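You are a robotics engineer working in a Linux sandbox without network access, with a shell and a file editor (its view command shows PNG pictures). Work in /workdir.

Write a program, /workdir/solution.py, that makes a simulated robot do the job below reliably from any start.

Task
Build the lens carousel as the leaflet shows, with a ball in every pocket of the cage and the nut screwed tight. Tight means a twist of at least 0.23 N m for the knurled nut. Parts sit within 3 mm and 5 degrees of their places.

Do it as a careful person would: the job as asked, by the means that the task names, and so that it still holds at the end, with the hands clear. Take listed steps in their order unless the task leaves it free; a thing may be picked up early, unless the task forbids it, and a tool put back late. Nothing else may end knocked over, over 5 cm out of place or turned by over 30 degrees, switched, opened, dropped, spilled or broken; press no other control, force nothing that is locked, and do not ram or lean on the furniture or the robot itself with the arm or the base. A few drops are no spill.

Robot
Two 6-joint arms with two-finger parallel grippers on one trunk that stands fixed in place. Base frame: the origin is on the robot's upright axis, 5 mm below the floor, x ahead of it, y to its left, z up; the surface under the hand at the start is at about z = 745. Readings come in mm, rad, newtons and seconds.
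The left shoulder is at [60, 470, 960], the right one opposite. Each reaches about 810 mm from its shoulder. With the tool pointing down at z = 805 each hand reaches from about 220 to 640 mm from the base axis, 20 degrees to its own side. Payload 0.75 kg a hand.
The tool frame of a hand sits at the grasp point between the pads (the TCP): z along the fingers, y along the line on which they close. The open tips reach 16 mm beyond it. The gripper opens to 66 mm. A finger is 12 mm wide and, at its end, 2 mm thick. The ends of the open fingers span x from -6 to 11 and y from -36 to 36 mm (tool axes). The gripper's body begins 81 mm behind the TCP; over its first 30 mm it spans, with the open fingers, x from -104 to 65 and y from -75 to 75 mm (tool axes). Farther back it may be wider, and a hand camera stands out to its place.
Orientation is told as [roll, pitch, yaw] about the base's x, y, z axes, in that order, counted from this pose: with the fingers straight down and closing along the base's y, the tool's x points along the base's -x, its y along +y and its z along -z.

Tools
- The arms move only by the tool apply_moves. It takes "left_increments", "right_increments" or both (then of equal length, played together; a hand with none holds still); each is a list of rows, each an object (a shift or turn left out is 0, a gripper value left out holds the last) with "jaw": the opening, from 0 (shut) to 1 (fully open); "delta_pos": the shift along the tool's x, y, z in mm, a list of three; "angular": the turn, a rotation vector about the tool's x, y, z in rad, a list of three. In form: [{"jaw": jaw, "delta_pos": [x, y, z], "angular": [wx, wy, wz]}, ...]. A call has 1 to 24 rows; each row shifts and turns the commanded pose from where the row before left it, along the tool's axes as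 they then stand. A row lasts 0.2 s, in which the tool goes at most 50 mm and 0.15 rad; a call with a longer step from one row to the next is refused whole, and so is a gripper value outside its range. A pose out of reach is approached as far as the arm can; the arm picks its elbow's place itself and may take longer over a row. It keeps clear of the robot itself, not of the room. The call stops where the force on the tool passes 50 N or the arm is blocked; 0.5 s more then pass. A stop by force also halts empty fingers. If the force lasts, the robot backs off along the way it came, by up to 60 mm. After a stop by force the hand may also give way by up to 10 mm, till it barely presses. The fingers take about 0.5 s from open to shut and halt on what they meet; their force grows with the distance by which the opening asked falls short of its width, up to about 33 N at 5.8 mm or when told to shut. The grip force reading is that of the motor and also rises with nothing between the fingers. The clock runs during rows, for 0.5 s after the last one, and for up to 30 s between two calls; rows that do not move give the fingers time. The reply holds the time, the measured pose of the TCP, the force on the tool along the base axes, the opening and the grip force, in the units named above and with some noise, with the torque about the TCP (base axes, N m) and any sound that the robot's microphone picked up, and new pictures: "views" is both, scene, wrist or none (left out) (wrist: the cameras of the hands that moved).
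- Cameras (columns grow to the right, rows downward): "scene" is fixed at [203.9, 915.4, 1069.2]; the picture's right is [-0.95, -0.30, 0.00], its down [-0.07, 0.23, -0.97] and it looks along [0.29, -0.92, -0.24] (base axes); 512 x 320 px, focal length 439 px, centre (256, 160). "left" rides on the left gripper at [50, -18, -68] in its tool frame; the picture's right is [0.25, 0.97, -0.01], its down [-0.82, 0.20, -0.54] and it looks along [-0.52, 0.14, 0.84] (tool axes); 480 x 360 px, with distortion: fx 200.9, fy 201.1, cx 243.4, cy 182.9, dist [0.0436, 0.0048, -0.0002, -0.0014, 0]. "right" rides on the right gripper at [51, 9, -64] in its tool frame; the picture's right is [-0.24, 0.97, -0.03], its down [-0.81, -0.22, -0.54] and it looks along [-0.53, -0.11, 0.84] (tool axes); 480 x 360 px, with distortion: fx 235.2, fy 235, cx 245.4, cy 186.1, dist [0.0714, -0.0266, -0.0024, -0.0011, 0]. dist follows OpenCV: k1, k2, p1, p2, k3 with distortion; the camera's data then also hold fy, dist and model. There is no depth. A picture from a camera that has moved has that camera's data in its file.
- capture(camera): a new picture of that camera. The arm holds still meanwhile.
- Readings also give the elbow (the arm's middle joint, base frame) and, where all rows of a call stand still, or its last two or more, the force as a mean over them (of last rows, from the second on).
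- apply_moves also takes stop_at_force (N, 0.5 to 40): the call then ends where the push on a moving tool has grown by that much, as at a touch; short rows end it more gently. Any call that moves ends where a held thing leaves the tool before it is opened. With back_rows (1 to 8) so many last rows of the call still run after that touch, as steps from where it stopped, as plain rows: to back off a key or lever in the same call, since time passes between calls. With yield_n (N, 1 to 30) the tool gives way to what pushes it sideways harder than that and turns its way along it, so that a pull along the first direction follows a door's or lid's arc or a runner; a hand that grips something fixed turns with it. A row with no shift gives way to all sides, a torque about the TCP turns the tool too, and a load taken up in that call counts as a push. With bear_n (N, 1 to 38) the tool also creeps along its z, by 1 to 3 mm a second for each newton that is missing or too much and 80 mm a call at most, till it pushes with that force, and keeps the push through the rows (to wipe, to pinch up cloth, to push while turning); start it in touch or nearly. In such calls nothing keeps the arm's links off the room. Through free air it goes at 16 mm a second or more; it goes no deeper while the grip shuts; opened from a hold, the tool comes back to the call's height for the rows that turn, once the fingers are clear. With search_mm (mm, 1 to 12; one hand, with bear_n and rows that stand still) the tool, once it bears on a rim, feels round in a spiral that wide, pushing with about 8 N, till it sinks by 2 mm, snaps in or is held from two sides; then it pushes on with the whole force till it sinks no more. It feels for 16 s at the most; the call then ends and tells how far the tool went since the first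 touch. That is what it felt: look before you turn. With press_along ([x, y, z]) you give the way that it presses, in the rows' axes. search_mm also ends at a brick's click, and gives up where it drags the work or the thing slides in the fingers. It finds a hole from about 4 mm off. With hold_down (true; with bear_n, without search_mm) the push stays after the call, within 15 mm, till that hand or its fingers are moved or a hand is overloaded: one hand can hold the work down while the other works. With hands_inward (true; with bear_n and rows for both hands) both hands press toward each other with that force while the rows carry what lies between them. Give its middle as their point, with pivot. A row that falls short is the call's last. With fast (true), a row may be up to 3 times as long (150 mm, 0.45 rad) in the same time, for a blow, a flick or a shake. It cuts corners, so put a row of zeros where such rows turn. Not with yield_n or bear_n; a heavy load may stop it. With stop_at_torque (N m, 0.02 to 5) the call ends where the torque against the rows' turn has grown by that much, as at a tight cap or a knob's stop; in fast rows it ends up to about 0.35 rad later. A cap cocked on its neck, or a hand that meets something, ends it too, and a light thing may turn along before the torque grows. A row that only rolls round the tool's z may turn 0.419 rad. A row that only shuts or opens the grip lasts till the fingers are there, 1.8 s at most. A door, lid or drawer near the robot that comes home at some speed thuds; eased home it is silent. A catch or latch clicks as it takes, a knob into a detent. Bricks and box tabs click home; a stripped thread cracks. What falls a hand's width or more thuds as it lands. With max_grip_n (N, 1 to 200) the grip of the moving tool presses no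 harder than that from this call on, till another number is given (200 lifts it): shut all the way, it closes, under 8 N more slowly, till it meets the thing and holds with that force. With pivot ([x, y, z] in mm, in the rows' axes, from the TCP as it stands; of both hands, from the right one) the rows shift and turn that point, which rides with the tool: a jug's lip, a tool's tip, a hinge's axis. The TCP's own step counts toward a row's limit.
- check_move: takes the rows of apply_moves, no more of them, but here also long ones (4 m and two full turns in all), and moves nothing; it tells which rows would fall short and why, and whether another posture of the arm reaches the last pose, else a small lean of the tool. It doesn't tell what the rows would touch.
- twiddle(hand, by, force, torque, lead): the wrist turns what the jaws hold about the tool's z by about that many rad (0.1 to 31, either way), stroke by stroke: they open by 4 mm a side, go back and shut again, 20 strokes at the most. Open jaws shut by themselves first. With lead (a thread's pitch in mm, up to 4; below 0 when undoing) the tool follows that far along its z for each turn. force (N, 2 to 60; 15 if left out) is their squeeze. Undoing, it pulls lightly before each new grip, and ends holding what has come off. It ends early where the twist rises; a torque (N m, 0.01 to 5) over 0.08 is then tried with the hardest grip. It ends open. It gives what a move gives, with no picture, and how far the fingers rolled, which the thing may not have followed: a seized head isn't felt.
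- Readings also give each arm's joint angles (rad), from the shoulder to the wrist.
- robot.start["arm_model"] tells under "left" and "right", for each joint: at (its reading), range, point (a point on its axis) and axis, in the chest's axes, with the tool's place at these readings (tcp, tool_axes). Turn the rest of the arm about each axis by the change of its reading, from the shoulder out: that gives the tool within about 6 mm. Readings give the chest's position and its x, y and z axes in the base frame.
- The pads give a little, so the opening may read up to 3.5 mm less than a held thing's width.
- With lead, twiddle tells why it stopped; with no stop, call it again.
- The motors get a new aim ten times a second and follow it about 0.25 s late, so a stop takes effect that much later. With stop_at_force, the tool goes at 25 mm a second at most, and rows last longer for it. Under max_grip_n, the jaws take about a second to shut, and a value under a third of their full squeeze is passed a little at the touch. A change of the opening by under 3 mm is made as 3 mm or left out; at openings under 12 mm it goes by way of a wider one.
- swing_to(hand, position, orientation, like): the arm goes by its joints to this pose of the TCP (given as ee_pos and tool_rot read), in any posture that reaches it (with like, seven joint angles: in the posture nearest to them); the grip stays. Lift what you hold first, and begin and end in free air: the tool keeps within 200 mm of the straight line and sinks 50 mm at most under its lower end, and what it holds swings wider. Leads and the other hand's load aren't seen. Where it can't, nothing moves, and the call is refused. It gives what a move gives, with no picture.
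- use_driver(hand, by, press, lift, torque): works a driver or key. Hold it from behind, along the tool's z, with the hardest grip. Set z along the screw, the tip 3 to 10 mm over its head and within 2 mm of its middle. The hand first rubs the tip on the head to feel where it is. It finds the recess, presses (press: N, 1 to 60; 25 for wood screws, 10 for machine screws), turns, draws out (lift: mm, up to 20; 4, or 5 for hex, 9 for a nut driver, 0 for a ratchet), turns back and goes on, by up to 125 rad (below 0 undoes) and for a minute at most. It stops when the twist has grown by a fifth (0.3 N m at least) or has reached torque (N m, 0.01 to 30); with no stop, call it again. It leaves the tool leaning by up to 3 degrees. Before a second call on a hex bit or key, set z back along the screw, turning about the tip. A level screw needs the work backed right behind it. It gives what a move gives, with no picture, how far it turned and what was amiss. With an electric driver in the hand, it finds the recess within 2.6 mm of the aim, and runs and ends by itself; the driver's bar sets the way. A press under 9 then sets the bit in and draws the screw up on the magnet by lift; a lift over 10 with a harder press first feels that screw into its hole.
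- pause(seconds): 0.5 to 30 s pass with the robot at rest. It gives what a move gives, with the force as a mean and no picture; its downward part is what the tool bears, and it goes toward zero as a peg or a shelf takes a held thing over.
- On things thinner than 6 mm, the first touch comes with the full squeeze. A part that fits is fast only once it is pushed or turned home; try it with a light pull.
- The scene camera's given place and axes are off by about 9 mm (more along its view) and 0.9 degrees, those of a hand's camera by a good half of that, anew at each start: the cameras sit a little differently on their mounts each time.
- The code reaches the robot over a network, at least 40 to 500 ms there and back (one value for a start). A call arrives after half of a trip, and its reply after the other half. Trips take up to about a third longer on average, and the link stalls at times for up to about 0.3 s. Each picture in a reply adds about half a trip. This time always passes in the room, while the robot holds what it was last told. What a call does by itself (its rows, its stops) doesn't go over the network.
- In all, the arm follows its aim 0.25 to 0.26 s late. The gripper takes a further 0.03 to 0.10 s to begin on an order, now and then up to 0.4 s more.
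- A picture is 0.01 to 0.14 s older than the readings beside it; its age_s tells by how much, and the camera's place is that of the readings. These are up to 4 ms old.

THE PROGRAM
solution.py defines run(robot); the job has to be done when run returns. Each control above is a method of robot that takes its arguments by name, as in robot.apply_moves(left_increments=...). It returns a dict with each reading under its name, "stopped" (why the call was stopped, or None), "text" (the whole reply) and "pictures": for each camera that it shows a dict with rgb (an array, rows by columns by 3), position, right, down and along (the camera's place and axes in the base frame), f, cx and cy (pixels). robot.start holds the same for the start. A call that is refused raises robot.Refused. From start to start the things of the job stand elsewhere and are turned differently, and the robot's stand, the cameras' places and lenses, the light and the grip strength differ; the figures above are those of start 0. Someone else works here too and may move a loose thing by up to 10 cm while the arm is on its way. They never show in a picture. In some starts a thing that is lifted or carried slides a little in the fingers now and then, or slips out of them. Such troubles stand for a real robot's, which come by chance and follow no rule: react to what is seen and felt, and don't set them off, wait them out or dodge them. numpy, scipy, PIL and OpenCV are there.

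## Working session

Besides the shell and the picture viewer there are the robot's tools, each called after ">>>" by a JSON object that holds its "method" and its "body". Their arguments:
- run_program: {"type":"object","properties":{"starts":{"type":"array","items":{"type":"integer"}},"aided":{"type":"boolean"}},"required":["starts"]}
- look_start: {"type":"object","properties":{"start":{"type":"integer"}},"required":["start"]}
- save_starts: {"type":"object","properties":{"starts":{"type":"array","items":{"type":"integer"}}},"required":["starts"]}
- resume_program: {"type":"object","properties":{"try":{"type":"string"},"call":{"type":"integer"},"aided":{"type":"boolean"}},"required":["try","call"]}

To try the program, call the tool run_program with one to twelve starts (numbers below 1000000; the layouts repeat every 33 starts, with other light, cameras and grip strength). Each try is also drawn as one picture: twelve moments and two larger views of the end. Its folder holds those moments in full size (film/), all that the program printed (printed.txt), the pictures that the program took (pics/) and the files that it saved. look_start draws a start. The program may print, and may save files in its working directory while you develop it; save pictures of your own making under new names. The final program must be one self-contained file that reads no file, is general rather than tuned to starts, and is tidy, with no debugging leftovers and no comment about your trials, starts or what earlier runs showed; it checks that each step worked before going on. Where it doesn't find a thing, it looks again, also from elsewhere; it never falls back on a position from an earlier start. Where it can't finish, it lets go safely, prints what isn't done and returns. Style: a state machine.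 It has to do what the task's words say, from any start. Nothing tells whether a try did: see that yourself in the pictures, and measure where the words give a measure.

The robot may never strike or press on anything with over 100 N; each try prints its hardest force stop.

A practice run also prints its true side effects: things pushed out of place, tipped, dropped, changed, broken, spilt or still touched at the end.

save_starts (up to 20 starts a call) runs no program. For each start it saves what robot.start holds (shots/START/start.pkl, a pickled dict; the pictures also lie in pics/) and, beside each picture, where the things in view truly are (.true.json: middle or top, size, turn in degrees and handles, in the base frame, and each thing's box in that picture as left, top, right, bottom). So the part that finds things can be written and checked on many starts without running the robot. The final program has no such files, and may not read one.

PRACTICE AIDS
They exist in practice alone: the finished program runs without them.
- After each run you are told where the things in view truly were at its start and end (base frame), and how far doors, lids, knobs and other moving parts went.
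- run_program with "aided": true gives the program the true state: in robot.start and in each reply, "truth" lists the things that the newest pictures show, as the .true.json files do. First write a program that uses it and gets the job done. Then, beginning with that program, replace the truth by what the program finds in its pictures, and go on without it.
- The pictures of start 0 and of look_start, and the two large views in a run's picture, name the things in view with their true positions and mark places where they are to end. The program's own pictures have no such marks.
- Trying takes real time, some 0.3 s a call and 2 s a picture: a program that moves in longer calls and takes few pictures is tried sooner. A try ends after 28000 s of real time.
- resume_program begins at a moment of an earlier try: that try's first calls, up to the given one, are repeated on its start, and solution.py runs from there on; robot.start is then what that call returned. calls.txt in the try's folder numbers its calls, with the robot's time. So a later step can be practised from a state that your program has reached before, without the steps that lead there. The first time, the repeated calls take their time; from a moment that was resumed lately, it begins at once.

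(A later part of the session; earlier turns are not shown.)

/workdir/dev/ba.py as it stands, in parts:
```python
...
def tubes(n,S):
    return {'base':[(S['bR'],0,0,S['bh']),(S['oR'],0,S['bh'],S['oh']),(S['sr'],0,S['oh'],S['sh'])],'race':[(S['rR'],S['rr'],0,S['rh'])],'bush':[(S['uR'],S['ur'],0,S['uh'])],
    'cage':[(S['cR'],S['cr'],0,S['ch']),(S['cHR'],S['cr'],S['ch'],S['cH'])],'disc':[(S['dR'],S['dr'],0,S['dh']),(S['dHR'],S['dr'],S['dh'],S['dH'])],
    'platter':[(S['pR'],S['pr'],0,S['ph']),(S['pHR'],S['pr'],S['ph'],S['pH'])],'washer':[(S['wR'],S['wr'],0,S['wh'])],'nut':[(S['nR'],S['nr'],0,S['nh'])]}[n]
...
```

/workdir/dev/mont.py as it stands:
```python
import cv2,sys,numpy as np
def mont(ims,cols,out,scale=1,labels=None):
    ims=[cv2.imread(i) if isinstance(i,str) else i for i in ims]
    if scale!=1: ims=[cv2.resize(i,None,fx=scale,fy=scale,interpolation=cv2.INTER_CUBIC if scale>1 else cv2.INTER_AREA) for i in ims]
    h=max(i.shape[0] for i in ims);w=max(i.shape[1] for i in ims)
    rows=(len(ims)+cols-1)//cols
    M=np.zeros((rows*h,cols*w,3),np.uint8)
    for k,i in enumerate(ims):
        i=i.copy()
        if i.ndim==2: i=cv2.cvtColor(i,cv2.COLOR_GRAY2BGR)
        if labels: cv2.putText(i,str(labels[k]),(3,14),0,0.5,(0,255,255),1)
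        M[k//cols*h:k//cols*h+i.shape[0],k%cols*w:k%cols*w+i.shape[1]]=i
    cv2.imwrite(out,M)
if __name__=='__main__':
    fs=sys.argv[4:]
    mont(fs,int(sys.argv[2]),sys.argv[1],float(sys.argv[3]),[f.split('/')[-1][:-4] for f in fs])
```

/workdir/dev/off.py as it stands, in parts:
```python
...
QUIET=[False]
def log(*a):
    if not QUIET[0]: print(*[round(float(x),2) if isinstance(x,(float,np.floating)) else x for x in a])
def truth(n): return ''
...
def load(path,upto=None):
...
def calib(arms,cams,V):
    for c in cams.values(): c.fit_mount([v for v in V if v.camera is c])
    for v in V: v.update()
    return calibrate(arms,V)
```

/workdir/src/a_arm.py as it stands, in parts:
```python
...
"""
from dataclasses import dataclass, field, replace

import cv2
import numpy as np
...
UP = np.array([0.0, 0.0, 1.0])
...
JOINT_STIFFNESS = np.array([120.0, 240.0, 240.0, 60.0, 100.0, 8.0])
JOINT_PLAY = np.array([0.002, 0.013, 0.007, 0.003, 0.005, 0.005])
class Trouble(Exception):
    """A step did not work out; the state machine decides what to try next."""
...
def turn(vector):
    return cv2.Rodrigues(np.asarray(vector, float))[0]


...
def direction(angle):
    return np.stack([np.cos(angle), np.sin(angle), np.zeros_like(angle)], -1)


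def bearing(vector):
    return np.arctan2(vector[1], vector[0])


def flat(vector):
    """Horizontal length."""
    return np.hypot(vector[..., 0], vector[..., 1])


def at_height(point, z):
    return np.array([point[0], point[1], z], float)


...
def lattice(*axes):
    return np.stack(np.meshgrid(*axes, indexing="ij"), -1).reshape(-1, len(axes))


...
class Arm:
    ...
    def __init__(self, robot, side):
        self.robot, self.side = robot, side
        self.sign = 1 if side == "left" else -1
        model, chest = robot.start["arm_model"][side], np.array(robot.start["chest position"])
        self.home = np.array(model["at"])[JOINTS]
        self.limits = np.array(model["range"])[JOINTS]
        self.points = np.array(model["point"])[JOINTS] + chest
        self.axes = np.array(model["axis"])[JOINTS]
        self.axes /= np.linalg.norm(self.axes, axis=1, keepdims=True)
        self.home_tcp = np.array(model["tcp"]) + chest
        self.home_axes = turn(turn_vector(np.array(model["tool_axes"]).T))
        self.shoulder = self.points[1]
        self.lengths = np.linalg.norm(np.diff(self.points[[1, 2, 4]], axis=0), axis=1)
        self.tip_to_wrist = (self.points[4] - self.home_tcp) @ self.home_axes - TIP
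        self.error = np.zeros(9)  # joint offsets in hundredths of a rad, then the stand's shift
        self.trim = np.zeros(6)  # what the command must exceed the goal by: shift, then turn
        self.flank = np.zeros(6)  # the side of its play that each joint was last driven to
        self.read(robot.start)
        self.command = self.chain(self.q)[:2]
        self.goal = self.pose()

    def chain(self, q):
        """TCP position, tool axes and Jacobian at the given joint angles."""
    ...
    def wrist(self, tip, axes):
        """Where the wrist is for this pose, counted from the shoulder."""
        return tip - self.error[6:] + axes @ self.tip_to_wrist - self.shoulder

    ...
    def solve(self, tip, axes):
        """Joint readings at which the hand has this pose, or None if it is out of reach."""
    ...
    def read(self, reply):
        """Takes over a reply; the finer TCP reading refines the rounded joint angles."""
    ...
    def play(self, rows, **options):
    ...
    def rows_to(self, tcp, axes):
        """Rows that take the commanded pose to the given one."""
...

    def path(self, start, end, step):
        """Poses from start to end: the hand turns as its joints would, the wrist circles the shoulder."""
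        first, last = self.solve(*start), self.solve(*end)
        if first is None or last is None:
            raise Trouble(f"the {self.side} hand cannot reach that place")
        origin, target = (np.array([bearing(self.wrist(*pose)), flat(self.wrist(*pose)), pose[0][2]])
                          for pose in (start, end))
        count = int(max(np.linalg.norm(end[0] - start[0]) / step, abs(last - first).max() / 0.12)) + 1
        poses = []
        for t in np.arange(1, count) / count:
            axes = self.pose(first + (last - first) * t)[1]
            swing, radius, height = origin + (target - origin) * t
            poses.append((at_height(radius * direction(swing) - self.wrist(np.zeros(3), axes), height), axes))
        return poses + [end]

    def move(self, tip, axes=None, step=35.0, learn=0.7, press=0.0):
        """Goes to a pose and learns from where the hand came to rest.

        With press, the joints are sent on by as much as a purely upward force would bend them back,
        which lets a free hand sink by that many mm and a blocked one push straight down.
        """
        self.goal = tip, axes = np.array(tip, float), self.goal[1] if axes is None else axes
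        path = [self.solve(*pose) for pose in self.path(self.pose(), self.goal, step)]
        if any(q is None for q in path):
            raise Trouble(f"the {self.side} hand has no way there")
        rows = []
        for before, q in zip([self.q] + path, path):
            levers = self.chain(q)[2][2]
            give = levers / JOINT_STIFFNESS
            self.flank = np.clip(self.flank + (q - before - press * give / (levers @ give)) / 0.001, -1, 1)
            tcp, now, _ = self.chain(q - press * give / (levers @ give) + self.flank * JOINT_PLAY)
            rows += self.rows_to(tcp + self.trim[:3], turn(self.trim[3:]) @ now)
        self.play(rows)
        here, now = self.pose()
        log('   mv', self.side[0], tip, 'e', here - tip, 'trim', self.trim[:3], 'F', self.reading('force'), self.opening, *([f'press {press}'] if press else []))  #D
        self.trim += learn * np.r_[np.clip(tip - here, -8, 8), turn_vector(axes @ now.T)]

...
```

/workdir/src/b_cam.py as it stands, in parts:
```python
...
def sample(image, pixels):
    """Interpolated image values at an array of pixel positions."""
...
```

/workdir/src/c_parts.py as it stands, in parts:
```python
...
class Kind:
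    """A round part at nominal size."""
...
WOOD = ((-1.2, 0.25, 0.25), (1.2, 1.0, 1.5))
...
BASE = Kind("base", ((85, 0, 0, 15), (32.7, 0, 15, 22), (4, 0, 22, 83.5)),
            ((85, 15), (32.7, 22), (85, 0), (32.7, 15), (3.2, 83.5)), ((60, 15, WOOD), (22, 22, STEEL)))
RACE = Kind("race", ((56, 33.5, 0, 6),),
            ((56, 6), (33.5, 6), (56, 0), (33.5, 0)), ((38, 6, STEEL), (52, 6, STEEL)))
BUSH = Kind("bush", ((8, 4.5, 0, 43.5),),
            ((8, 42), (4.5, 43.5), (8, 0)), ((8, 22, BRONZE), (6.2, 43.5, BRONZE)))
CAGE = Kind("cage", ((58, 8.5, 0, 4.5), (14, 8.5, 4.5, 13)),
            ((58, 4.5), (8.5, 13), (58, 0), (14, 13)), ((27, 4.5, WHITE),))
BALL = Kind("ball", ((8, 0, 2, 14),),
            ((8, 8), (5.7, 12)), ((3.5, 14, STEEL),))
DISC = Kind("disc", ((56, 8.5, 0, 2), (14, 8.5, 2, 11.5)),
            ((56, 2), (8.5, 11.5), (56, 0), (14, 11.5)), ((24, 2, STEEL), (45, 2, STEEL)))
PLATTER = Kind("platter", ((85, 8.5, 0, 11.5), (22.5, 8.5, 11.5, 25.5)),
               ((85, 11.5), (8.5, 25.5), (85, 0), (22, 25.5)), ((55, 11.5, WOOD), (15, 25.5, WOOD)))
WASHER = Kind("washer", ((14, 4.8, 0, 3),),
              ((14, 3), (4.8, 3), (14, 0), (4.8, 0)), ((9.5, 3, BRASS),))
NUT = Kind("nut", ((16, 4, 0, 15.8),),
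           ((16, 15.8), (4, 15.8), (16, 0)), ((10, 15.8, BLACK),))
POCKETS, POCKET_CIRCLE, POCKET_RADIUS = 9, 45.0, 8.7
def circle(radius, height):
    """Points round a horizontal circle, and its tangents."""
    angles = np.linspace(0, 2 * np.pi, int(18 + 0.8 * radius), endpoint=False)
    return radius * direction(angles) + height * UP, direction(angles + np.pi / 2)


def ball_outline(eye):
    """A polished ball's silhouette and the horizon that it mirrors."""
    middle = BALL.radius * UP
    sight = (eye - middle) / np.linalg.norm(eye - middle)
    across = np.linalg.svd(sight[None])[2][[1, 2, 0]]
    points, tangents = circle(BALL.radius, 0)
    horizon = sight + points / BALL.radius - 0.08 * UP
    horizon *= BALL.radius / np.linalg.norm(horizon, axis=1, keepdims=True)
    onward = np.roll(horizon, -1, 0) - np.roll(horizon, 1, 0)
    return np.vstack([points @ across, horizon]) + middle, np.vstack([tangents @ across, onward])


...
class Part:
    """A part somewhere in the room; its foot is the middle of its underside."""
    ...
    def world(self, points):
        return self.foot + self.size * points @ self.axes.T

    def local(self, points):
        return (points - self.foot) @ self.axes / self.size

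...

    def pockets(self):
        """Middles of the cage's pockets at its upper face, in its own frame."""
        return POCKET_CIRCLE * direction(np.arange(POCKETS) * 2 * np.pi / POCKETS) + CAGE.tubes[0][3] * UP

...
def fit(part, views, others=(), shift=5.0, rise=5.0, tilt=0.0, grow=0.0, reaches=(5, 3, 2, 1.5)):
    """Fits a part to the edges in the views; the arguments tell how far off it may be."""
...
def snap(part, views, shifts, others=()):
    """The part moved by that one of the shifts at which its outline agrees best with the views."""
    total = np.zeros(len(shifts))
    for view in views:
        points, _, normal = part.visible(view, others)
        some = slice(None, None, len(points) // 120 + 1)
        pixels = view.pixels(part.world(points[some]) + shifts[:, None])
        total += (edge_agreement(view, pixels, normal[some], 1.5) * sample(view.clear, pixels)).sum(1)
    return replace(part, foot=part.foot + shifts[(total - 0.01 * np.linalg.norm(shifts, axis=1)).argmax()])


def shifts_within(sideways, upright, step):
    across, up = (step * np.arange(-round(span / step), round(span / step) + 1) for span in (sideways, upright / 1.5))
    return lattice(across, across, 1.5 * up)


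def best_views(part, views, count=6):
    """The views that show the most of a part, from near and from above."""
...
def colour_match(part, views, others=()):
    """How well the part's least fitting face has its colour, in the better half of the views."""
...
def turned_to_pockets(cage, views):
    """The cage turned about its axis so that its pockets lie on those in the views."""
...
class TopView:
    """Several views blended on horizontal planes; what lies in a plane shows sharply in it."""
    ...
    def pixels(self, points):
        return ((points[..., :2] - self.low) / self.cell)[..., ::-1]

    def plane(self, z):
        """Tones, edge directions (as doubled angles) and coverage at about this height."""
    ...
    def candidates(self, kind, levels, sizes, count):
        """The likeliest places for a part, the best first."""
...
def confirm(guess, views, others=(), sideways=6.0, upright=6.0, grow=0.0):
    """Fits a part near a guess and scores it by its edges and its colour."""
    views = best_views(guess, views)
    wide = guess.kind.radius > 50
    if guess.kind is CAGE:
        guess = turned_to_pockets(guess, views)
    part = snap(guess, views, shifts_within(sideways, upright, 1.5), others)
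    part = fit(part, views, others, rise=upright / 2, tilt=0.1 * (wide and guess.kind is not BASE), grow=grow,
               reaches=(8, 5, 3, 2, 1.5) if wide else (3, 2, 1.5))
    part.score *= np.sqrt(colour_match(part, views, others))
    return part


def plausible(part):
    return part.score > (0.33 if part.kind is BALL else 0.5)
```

```bash
cd /workdir && python - <<'E'
s=open('src/a_arm.py').read()
i=s.index("    def path(self");j=s.index("        self.play(rows)\n")
s=s[:i]+'''    def path(self, first, end, step):
        """Joint angles on the way from the given ones to a pose, or None if there is no way.

        The wrist circles the shoulder and the fingertips change their height evenly.
        """
        last = self.solve(*end)
        if first is None or last is None:
            return None
        start = self.pose(first)
        origin, target = (np.array([bearing(self.wrist(*pose)), flat(self.wrist(*pose)), pose[0][2]])
                          for pose in (start, end))
        count = int(max(np.linalg.norm(end[0] - start[0]) / step, abs(last - first).max() / 0.12)) + 1
        path = []
        for t in np.arange(1, count + 1) / count:
            axes = self.pose(first + (last - first) * t)[1]
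            swing, radius, height = origin + (target - origin) * t
            path.append(self.solve(at_height(radius * direction(swing) - self.wrist(np.zeros(3), axes), height), axes))
        return None if any(q is None for q in path) else path

    def move(self, tip, axes=None, step=35.0, learn=0.7, press=0.0):
        """Goes to a pose and learns from where the hand came to rest.

        With press, the joints are sent on by as much as a purely upward force would bend them back,
        which lets a free hand sink by that many mm and makes a blocked one push straight down.
        """
        tip, axes = np.array(tip, float), self.goal[1] if axes is None else axes
        path = self.path(self.q, (tip, axes), step)
        if path is None:
            raise Trouble(f"the {self.side} hand cannot get there")
        self.goal, before, rows = (tip, axes), self.q + self.bend, []
        for q in path:
            levers = self.chain(q)[2][2]
            self.bend = -press * (levers / JOINT_STIFFNESS) / (levers ** 2 / JOINT_STIFFNESS).sum()
            self.flank = np.clip(self.flank + (q + self.bend - before) / 0.001, -1, 1)
            before = q + self.bend
            tcp, now, _ = self.chain(before + self.flank * JOINT_PLAY)
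            rows += self.rows_to(tcp + self.trim[:3], turn(self.trim[3:]) @ now)
'''+s[j:]
s=s.replace("        self.read(robot.start)\n","        self.bend = np.zeros(6)  # how far the joints are sent on in order to press\n        self.read(robot.start)\n")
open('src/a_arm.py','w').write(s)

s=open('src/c_parts.py').read()
s=s.replace('''    if guess.kind is CAGE:
        guess = turned_to_pockets(guess, views)
    part = snap(guess, views, shifts_within(sideways, upright, 1.5), others)
''','''    part = snap(guess, views, shifts_within(sideways, upright, 1.5), others)
    if part.kind is CAGE:
        part = turned_to_pockets(part, views)
''')
s=s.replace('''    def pockets(self):''','''    def moved(self, shift):
        return replace(self, foot=self.foot + shift)

    def surface(self):
        """Points all over the part."""
        return self.world(skin(self.kind))

    def distance(self, points):
        """About how far the points are from the part, its holes counted as solid."""
        points = self.local(points)
        return self.size * np.min([np.max([flat(points) - radius, bottom - points[..., 2], points[..., 2] - top], 0)
                                   for radius, _, bottom, top in self.kind.tubes], 0)

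    def pockets(self):''')
s=s.replace('''def ball_outline(eye):''','''@lru_cache(maxsize=None)
def skin(kind):
    rings = []
    for outer, inner, bottom, top in kind.tubes:
        rings += [circle(radius, top)[0] for radius in np.arange(outer, inner, -9.0)]
        rings += [circle(outer, height)[0][::2] for height in np.arange(bottom, top - 3, 7.0)]
    return np.vstack(rings)


def ball_outline(eye):''')
s=s.replace("    return replace(part, foot=part.foot + shifts[(total - 0.01 * np.linalg.norm(shifts, axis=1)).argmax()])","    return part.moved(shifts[(total - 0.01 * np.linalg.norm(shifts, axis=1)).argmax()])")
open('src/c_parts.py','w').write(s)
s=open('src/a_arm.py').read()
s=s.replace("from dataclasses import dataclass, field, replace\n","from dataclasses import dataclass, field, replace\nfrom functools import lru_cache\n")
open('src/a_arm.py','w').write(s)
E
cat > src/d_scene.py <<'E'
# ---------------------------------------------------------------- the table

# The order of assembly, and the height of each part's foot over the table once it is seated.
SEATS = {RACE: 16.0, BUSH: 22.0, CAGE: 22.0, BALL: 20.5, DISC: 36.5, PLATTER: 39.0, WASHER: 65.5, NUT: 68.5}
SPINDLE = Kind("spindle", BASE.tubes[-1:], BASE.rims[-1:])
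TABLE_AREA = (170, -620), (800, 740)
PERCHES = np.array([0, 9, 16])  # heights at which things lie: the table, a board, rails or a peg


def leaflet_points(spots, table):
    """Points all over the leaflet, from the spots of its print that were seen above the table."""
    spots = spots[(spots[:, 2] > table + 55) & (spots[:, 2] < table + 300) & (flat(spots) < 1000)]
    if len(spots) < 30:
        return spots
    corners = spots[np.random.default_rng(0).integers(len(spots), size=(200, 3))]
    faces = np.cross(corners[:, 1] - corners[:, 0], corners[:, 2] - corners[:, 0]) + 1e-9
    faces /= np.linalg.norm(faces, axis=1, keepdims=True)
    inside = abs(spots @ faces.T - (corners[:, 0] * faces).sum(1)) < 4
    best = inside.sum(0).argmax()
    spots, sideways = spots[inside[:, best]], direction(bearing(faces[best]) + np.pi / 2)
    uphill, middle = np.cross(faces[best], sideways), spots.mean(0)
    if abs(uphill[2]) < 0.3:
        return spots
    extent = (spots - middle) @ sideways
    grid = lattice(np.arange(extent.min() - 50, extent.max() + 50, 12), np.arange(0, 280, 12) + table - middle[2])
    return middle + grid @ [sideways, uphill / uphill[2]]


class Scene:
    """Where things are: the base, the parts stacked on it, the loose parts and the leaflet."""

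    def __init__(self, top, spots):
        guesses = top.candidates(BASE, np.arange(720, 770, 8), np.arange(0.9, 1.11, 0.02), 3)
        bases = [base for base in (confirm(guess, top.views, grow=0.03) for guess in guesses) if plausible(base)]
        if not bases:
            raise Trouble("the base is not to be seen")
        self.base = max(bases, key=lambda base: base.score)
        self.size, self.top = self.base.size, top
        self.leaflet = leaflet_points(spots, self.table)
        self.stack, self.loose = [], []
        self.cage_axes, self.filled = np.eye(3), np.zeros(POCKETS, bool)

    @property
    def table(self):
        return self.base.foot[2]

    @property
    def missing(self):
        return [kind for kind in SEATS if kind not in self.stack]

    def seat(self, kind, height=None):
        """The part as it sits on the base, or with its foot at the given height on the spindle."""
        foot = self.base.world((SEATS[kind] if height is None else height) * UP)
        return Part(kind, foot, self.size, self.cage_axes if kind is CAGE else np.eye(3))

    def ball_seats(self):
        cage = self.seat(CAGE)
        return [self.seat(BALL).moved(at_height(middle - cage.foot, 0)) for middle in cage.world(cage.pockets())]

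    def built(self):
        balls = [ball for ball, filled in zip(self.ball_seats(), self.filled) if filled]
        return [self.base] + [self.seat(kind) for kind in self.stack if kind is not BALL] + balls

    def obstacles(self, without=None):
        return np.vstack([self.leaflet] + [part.surface() for part in self.built() + self.loose if part is not without])

    def locate_stack(self, views, others=(), sideways=6.0, upright=3.0, guess=None):
        """Measures where the base stands, by all that is seated on it; False if it is not there."""
        layers = [(BASE, 0)] + [(kind, SEATS[kind]) for kind in self.stack if kind is not BALL]
        whole = Kind("stack", tuple((*tube[:2], tube[2] + z, tube[3] + z) for kind, z in layers for tube in kind.tubes),
                     tuple((radius, height + z) for kind, z in layers for radius, height in kind.rims))
        others = [*others, *(part for part in self.built() if part.kind is BALL)]
        stack = Part(whole, self.base.foot if guess is None else at_height(guess, self.table), self.size)
        views = best_views(stack, views)
        stack = snap(stack, views, shifts_within(sideways, upright, 1.5), others)
        stack = fit(stack, views, others, rise=upright / 3, reaches=(3, 2, 1.5))
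        log('  stack', stack.foot, 'moved', stack.foot - self.base.foot, stack.score, truth('base'))  #D
        if stack.score < 0.35:
            return False
        self.base = replace(self.base, foot=stack.foot)
        return True

    def find_stack(self, top):
        """Looks for the base, with all that is on it, all over the table."""
        self.top = top
        kind = PLATTER if PLATTER in self.stack else replace(BASE, rims=BASE.rims[:1] * 2, colours=((72, 15, WOOD),))
        guesses = top.candidates(kind, [self.table + self.size * SEATS.get(kind, 0)], [self.size], 3)
        return any(self.locate_stack(top.views, guess=guess.foot) for guess in [self.base] + guesses)

    def read_pockets(self, views, others=()):
        """Measures how the cage is turned and sees which pockets hold a ball."""
        cage = turned_to_pockets(self.seat(CAGE), views)
        self.cage_axes = fit(cage, views, [*others, self.seat(BUSH)], 0.5, 0.5, reaches=(3, 2)).axes
        evidence = np.array([ball_evidence(ball, views, [*others, self.base, self.seat(BUSH)]) for ball in self.ball_seats()])
        log('  pockets', (evidence * 100).round().astype(int), truth('cage'))  #D
        log('  truly  ', np.array([100 * any(flat(np.array(t[:2]) - truth('cage')[0][:2] - (b.foot - self.base.foot)[:2]) < 7 for t in truth('l ball')) for b in self.ball_seats()]) if truth('cage') else '')  #D
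        self.filled = np.where(evidence == 0, self.filled, evidence > 0)

    def find(self, kind, top, perches=PERCHES):
        """Loose parts of a kind that show in a top view, the surest first."""
        wanted = POCKETS - self.filled.sum() if kind is BALL else 1
        known = self.built() + self.loose

        def rank(part):
            covered = any(flat(part.foot - other.foot) < other.kind.radius * self.size for other in known)
            return -part.score * (0.4 if covered else 1)

        def apart(part, others):
            return all(other.distance(part.world(kind.tubes[0][3] * UP)) > 0 for other in others)

        guesses = top.candidates(kind, self.table + self.size * perches, [self.size], 80)
        found = []
        for guess in sorted((guess for guess in guesses if apart(guess, known)), key=rank)[:wanted + 3]:
            part = confirm(guess, top.views, [other for other in known if flat(other.foot - guess.foot) < 130])
            if plausible(part) and apart(part, known + found):
                found.append(part)
        return sorted(found, key=rank)[:wanted]

    def find_loose(self, top):
        self.loose = []
        for kind in sorted(self.missing, key=lambda kind: -kind.radius):
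            self.loose += self.find(kind, top)
            log('  found', kind.name, [(p.foot.round().astype(int).tolist(), round(p.score, 2)) for p in self.loose if p.kind is kind])  #D

    def room(self):
        """A map of how far each spot of the bare table is from its edge and from all but the base."""
        tones, edges, seen = self.top.plane(self.table + 2)
        change = tones - np.median(sample(tones, self.top.pixels(self.base.world(circle(100, 0)[0]))), 0)
        grid = np.moveaxis(np.indices(seen.shape), 0, -1) * self.top.cell + self.top.low
        distance = flat(grid - self.base.foot[:2]) / self.size
        bare = (change @ [0, 1, 0.6] < 0.2) & (seen > 0) & ((np.hypot(*edges) < 0.6) | (distance < 135))
        bare = cv2.morphologyEx(bare.astype(np.uint8), cv2.MORPH_CLOSE, np.ones((2, 2))) | (distance < BASE.radius + 12)
        for part in self.loose:
            bare &= flat(grid - part.foot[:2]) > part.kind.radius * self.size
        return self.top.cell * cv2.distanceTransform(np.pad(bare, 1), cv2.DIST_L2, 5)[1:-1, 1:-1]


def ball_evidence(ball, views, others):
    """Above 0 if the views show a ball in this pocket, below 0 if they show it empty."""
    return 0.0
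E
cat > tmp/det.py <<'E'
exec(open('/workdir/dev/off.py').read())
QUIET[0]=True;ims=[]
for s in sys.argv[2:]:
    arms,cams,V,T=load(f'{sys.argv[1]}_start{s}',22);sp=calib(arms,cams,V);sc=T['base'][0][5]/170;t0=time.time()
    top=TopView(V,*TABLE_AREA,1.6);S=Scene(top,sp);S.find_loose(top);off=S.base.foot-T['base'][0][:3]
    out=[f'{s} size {S.size/sc:.3f} dz {off[2]:.1f} leaf {len(S.leaflet)}']
    for k in SEATS: out.append(k.name[:2]+' '+' '.join(('' if any(flat(p.foot-off-t[:3])<6 for t in T.get(k.name,[])) else '?')+f'{p.score*100:.0f}' for p in S.loose if p.kind is k)+('!!!' if sum(p.kind is k for p in S.loose)<(9 if k is BALL else 1) else ''))
    print('|'.join(out),f't {time.time()-t0:.0f}',flush=True)
    D=S.room();im=np.clip(np.exp(top.plane(S.table+2)[0]@np.linalg.inv(TONES).T)*130-25,0,255).astype(np.uint8)[:,:,::-1].copy();im[D==0]//=2;im[D>85*sc+5]=(255,200,0)
    for p in S.leaflet: cv2.circle(im,tuple(map(int,top.pixels(p))),1,(255,0,255),-1)
    cv2.imwrite(f'tmp/fs{s}.png',im[::-1,::-1]);S.top.planes={k:v for k,v in S.top.planes.items() if abs(k-S.table-2)<3};S.top.views=[];pickle.dump((S,[a.error for a in arms]),open(f'tmp/scene{s}.pkl','wb'))
E
export OMP_NUM_THREADS=1; python tmp/det.py 015 33 34 35 36 37 38 > tmp/1.txt 2>&1 & python tmp/det.py 015 39 40 41 42 43 44 > tmp/2.txt 2>&1; wait; cat tmp/1.txt tmp/2.txt; python dev/mont.py tmp/m.png 3 0.5 tmp/fs{33..44}.png
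```

```text
33 size 0.992 dz -0.8 leaf 1008|ra 80|bu 71|ca 83|ba 68 67 62 60 52 44 ?41 ?85 ?33|di 76|pl 79|wa 81|nu 87 t 14
34 size 0.994 dz -2.7 leaf 1008|ra 77|bu 75|ca 86|ba 59 57 52 52 51 50 49 49!!!|di 77|pl 73|wa 77|nu ?76 t 14
35 size 0.992 dz 2.3 leaf 984|ra 80|bu 76|ca 87|ba 59 55 54 54 48 46 40!!!|di 79|pl 77|wa 79|nu 85 t 14
36 size 0.990 dz 0.6 leaf 960|ra 80|bu 61|ca ?88|ba 57 50 49 48 47 47 44 40 ?75|di 78|pl 76|wa 75|nu 86 t 14
37 size 0.994 dz 1.6 leaf 1008|ra 81|bu 75|ca 89|ba 54 51 48 47 46 46 43!!!|di 73|pl 74|wa 78|nu 87 t 14
38 size 0.992 dz -2.6 leaf 1008|ra 78|bu !!!|ca 86|ba 59 58 58 57 57 51 49 40 ?38|di 74|pl 76|wa 68|nu 87 t 14
39 size 0.991 dz -0.0 leaf 1008|ra 80|bu ?65|ca ?86|ba 62 61 60 59 59 ?57 55 ?45!!!|di 74|pl 67|wa ?71|nu ?74 t 14
40 size 0.992 dz -0.6 leaf 1008|ra 83|bu 80|ca 83|ba 65 63 62 62 61 54 49!!!|di 82|pl 76|wa 74|nu ?81 t 14
41 size 0.997 dz 0.5 leaf 1008|ra 81|bu !!!|ca 85|ba 59 57 56 52 47 43 37!!!|di 76|pl 73|wa 65|nu 78 t 14
42 size 0.987 dz -0.6 leaf 984|ra 76|bu 63|ca 83|ba 64 62 59 59 55 ?49 ?38 ?36!!!|di 70|pl 70|wa 69|nu 84 t 14
43 size 0.978 dz -1.1 leaf 1008|ra 76|bu 79|ca 84|ba 67 65 ?65 64 64 64 61 61 58|di 76|pl 67|wa 75|nu 89 t 14
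44 size 0.998 dz 4.8 leaf 984|ra 77|bu 62|ca 83|ba 59 55 54 53 51 50!!!|di 75|pl 74|wa 63|nu 71 t 14
```

View /workdir/tmp/m.png

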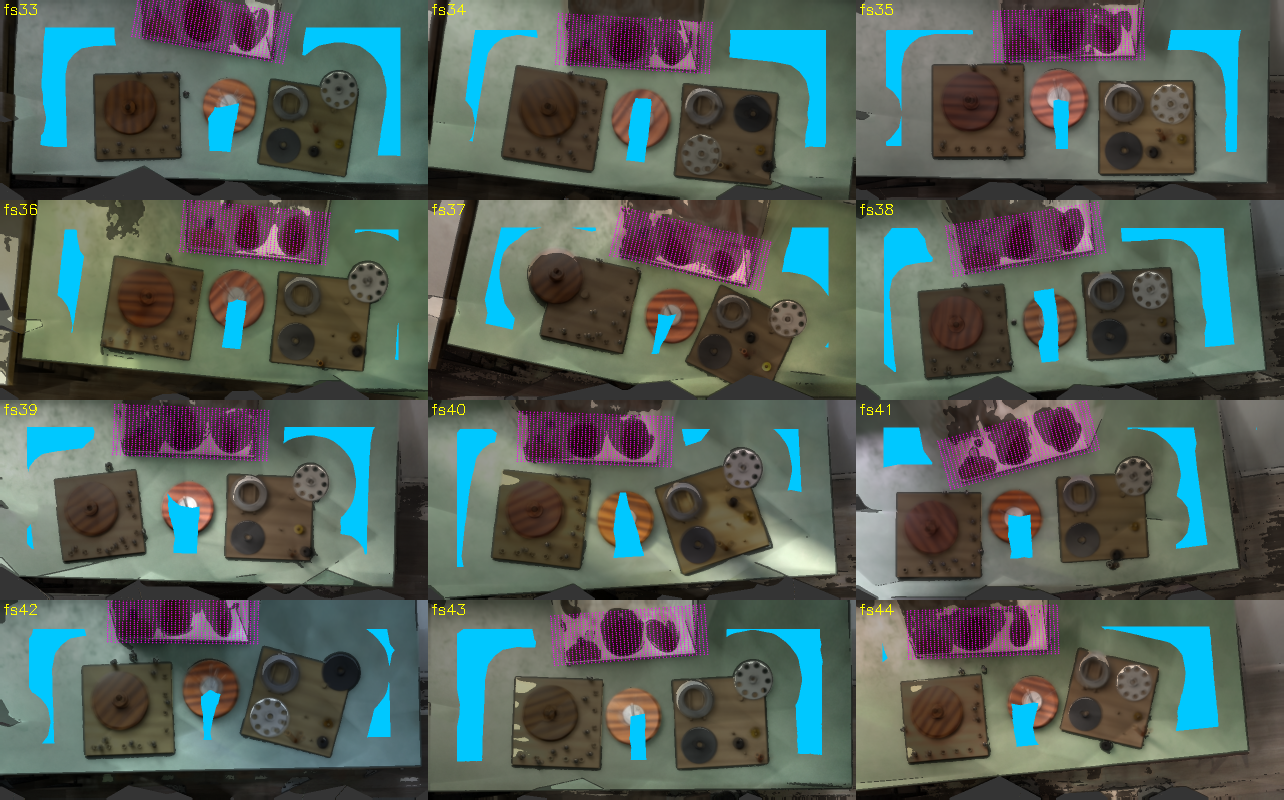

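```bash
cd /workdir && cat > tmp/t.py <<'E'
exec(open('/workdir/dev/off.py').read())
QUIET[0]=True;ims=[]
for s in sys.argv[2:]:
    arms,cams,V,T=load(f'{sys.argv[1]}_start{s}',22);sp=calib(arms,cams,V)
    top=TopView(V,*TABLE_AREA,1.6);S=Scene(top,sp);off=S.base.foot-T['base'][0][:3]
    for k in (BUSH,BALL):
        G=top.candidates(k,S.table+S.size*PERCHES,[S.size],80);o=[]
        for t in T.get(k.name,[]):
            i=np.argmin([flat(g.foot-off-t[:3]) for g in G]);g=G[i];p=confirm(g,V);q=confirm(Part(k,t[:3]+off,S.size),V)
            if k is BUSH or p.score<.4 or i>10: o.append(f'#{i} r{g.score*100:.0f} {(g.foot-off-t[:3]).round()} -> {(p.foot-off-t[:3]).round()} {p.score*100:.0f} ({q.score*100:.0f} c{colour_match(q,best_views(q,V))*100:.0f})')
        print(s,k.name,' | '.join(o))
E
export OMP_NUM_THREADS=1; python tmp/t.py 015 35 38 37 > tmp/1.txt 2>&1 & python tmp/t.py 015 41 44 40 > tmp/2.txt 2>&1; wait; cat tmp/1.txt tmp/2.txt
```

```text
35 bush #0 r90 [-2.  1. -0.] -> [-2.  1.  1.] 76 (75 c100)
35 ball #28 r39 [-5.  2.  9.] -> [ 1. -0. -0.] 27 (25 c100) | #15 r45 [  2.   2. -10.] -> [ 1.  2. -4.] 40 (41 c100)
38 bush #7 r42 [1. 0. 0.] -> [ 1. -0.  2.] 53 (53 c50)
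38 ball #11 r76 [-0.  2. -0.] -> [-0.  1. -0.] 58 (58 c100) | #17 r63 [-1.  3. -0.] -> [-1.  1.  0.] 57 (57 c100) | #12 r71 [-1.  2. -0.] -> [-1.  1.  0.] 58 (58 c100) | #13 r71 [ 1.  1. -0.] -> [ 0.  1. -0.] 59 (59 c100) | #14 r70 [ 1.  1. -0.] -> [ 0.  0. -0.] 57 (57 c100) | #35 r37 [-0.  0. -0.] -> [-0.  1. -0.] 37 (37 c100) | #18 r61 [-0.  0. -0.] -> [-0.  0. -0.] 49 (49 c100) | #15 r66 [ 0.  1. -0.] -> [ 0.  0. -1.] 51 (50 c100) | #21 r50 [1. 1. 0.] -> [-1.  1. -0.] 40 (40 c100)
37 bush #0 r98 [-3. -0.  7.] -> [-1.  1. -1.] 75 (74 c100)
37 ball #16 r49 [ 2.  0. -0.] -> [ 2. -1. -2.] 46 (46 c97) | #30 r39 [ 5. -1. -0.] -> [ 2. -2. -1.] 24 (25 c100) | #14 r51 [ 2.  0. -0.] -> [ 2.  0. -3.] 48 (48 c99) | #30 r39 [ -24. -122.   -0.] -> [ -27. -123.   -1.] 24 (6 c4) | #17 r48 [ 1. -1.  2.] -> [ 1. -1. -0.] 43 (44 c99) | #18 r46 [ 3.  0. -0.] -> [ 2. -1. -2.] 46 (46 c98)
41 bush #25 r37 [-3.  2.  0.] -> [-3.  1.  1.] 45 (45 c34)
41 ball #13 r75 [2. 1. 1.] -> [2. 1. 1.] 57 (56 c100) | #41 r32 [3. 1. 8.] -> [ 2. -1.  3.] 15 (10 c20) | #11 r76 [3. 0. 2.] -> [ 1. -1.  1.] 47 (47 c99) | #21 r50 [2. 2. 1.] -> [1. 1. 1.] 37 (38 c100) | #19 r56 [ 2. -1.  8.] -> [ 4. -2.  3.] 25 (25 c100) | #15 r72 [ 3. -0.  2.] -> [ 1. -0.  0.] 52 (53 c100)
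44 bush #1 r67 [-2. -1.  0.] -> [ 0. -1. -1.] 62 (62 c87)
44 ball #13 r54 [ 2.  2. -4.] -> [ 1.  0. -2.] 50 (50 c96) | #11 r57 [ 1.  2. -4.] -> [ 1.  0. -2.] 53 (53 c87) | #15 r52 [-4.  2.  9.] -> [ 1. -1.  1.] 29 (29 c100) | #40 r35 [ 1.  1. -0.] -> [ 2.  0. -2.] 36 (35 c100) | #18 r49 [ 1.  1. -0.] -> [ 1.  0. -2.] 51 (50 c92) | #16 r51 [ 2. -0. -8.] -> [ 1.  1. -3.] 54 (54 c99) | #14 r53 [1. 1. 2.] -> [ 1.  0. -1.] 55 (57 c85) | #12 r54 [ 4. -0. -5.] -> [ 2. -0. -1.] 59 (59 c98) | #28 r43 [3. 1. 0.] -> [ 2. -1.  1.] 39 (39 c100)
40 bush #2 r83 [1. 0. 0.] -> [ 1. -1.  1.] 80 (81 c99)
40 ball #28 r39 [ 0. -1. -0.] -> [-0. -0. -1.] 37 (37 c100) | #11 r73 [-0.  0. -0.] -> [-1. -1.  0.] 62 (62 c100) | #12 r73 [-0.  0. -0.] -> [-1. -1.  0.] 61 (61 c100) | #16 r67 [-0. -0. -0.] -> [-1. -1.  0.] 62 (62 c97) | #14 r69 [-1. -0. -0.] -> [-1. -1. -1.] 63 (64 c99) | #19 r57 [-0. -2. -0.] -> [-1. -1. -0.] 49 (50 c100) | #24 r40 [ 2. -1. -0.] -> [-0. -1. -1.] 32 (32 c100)
```

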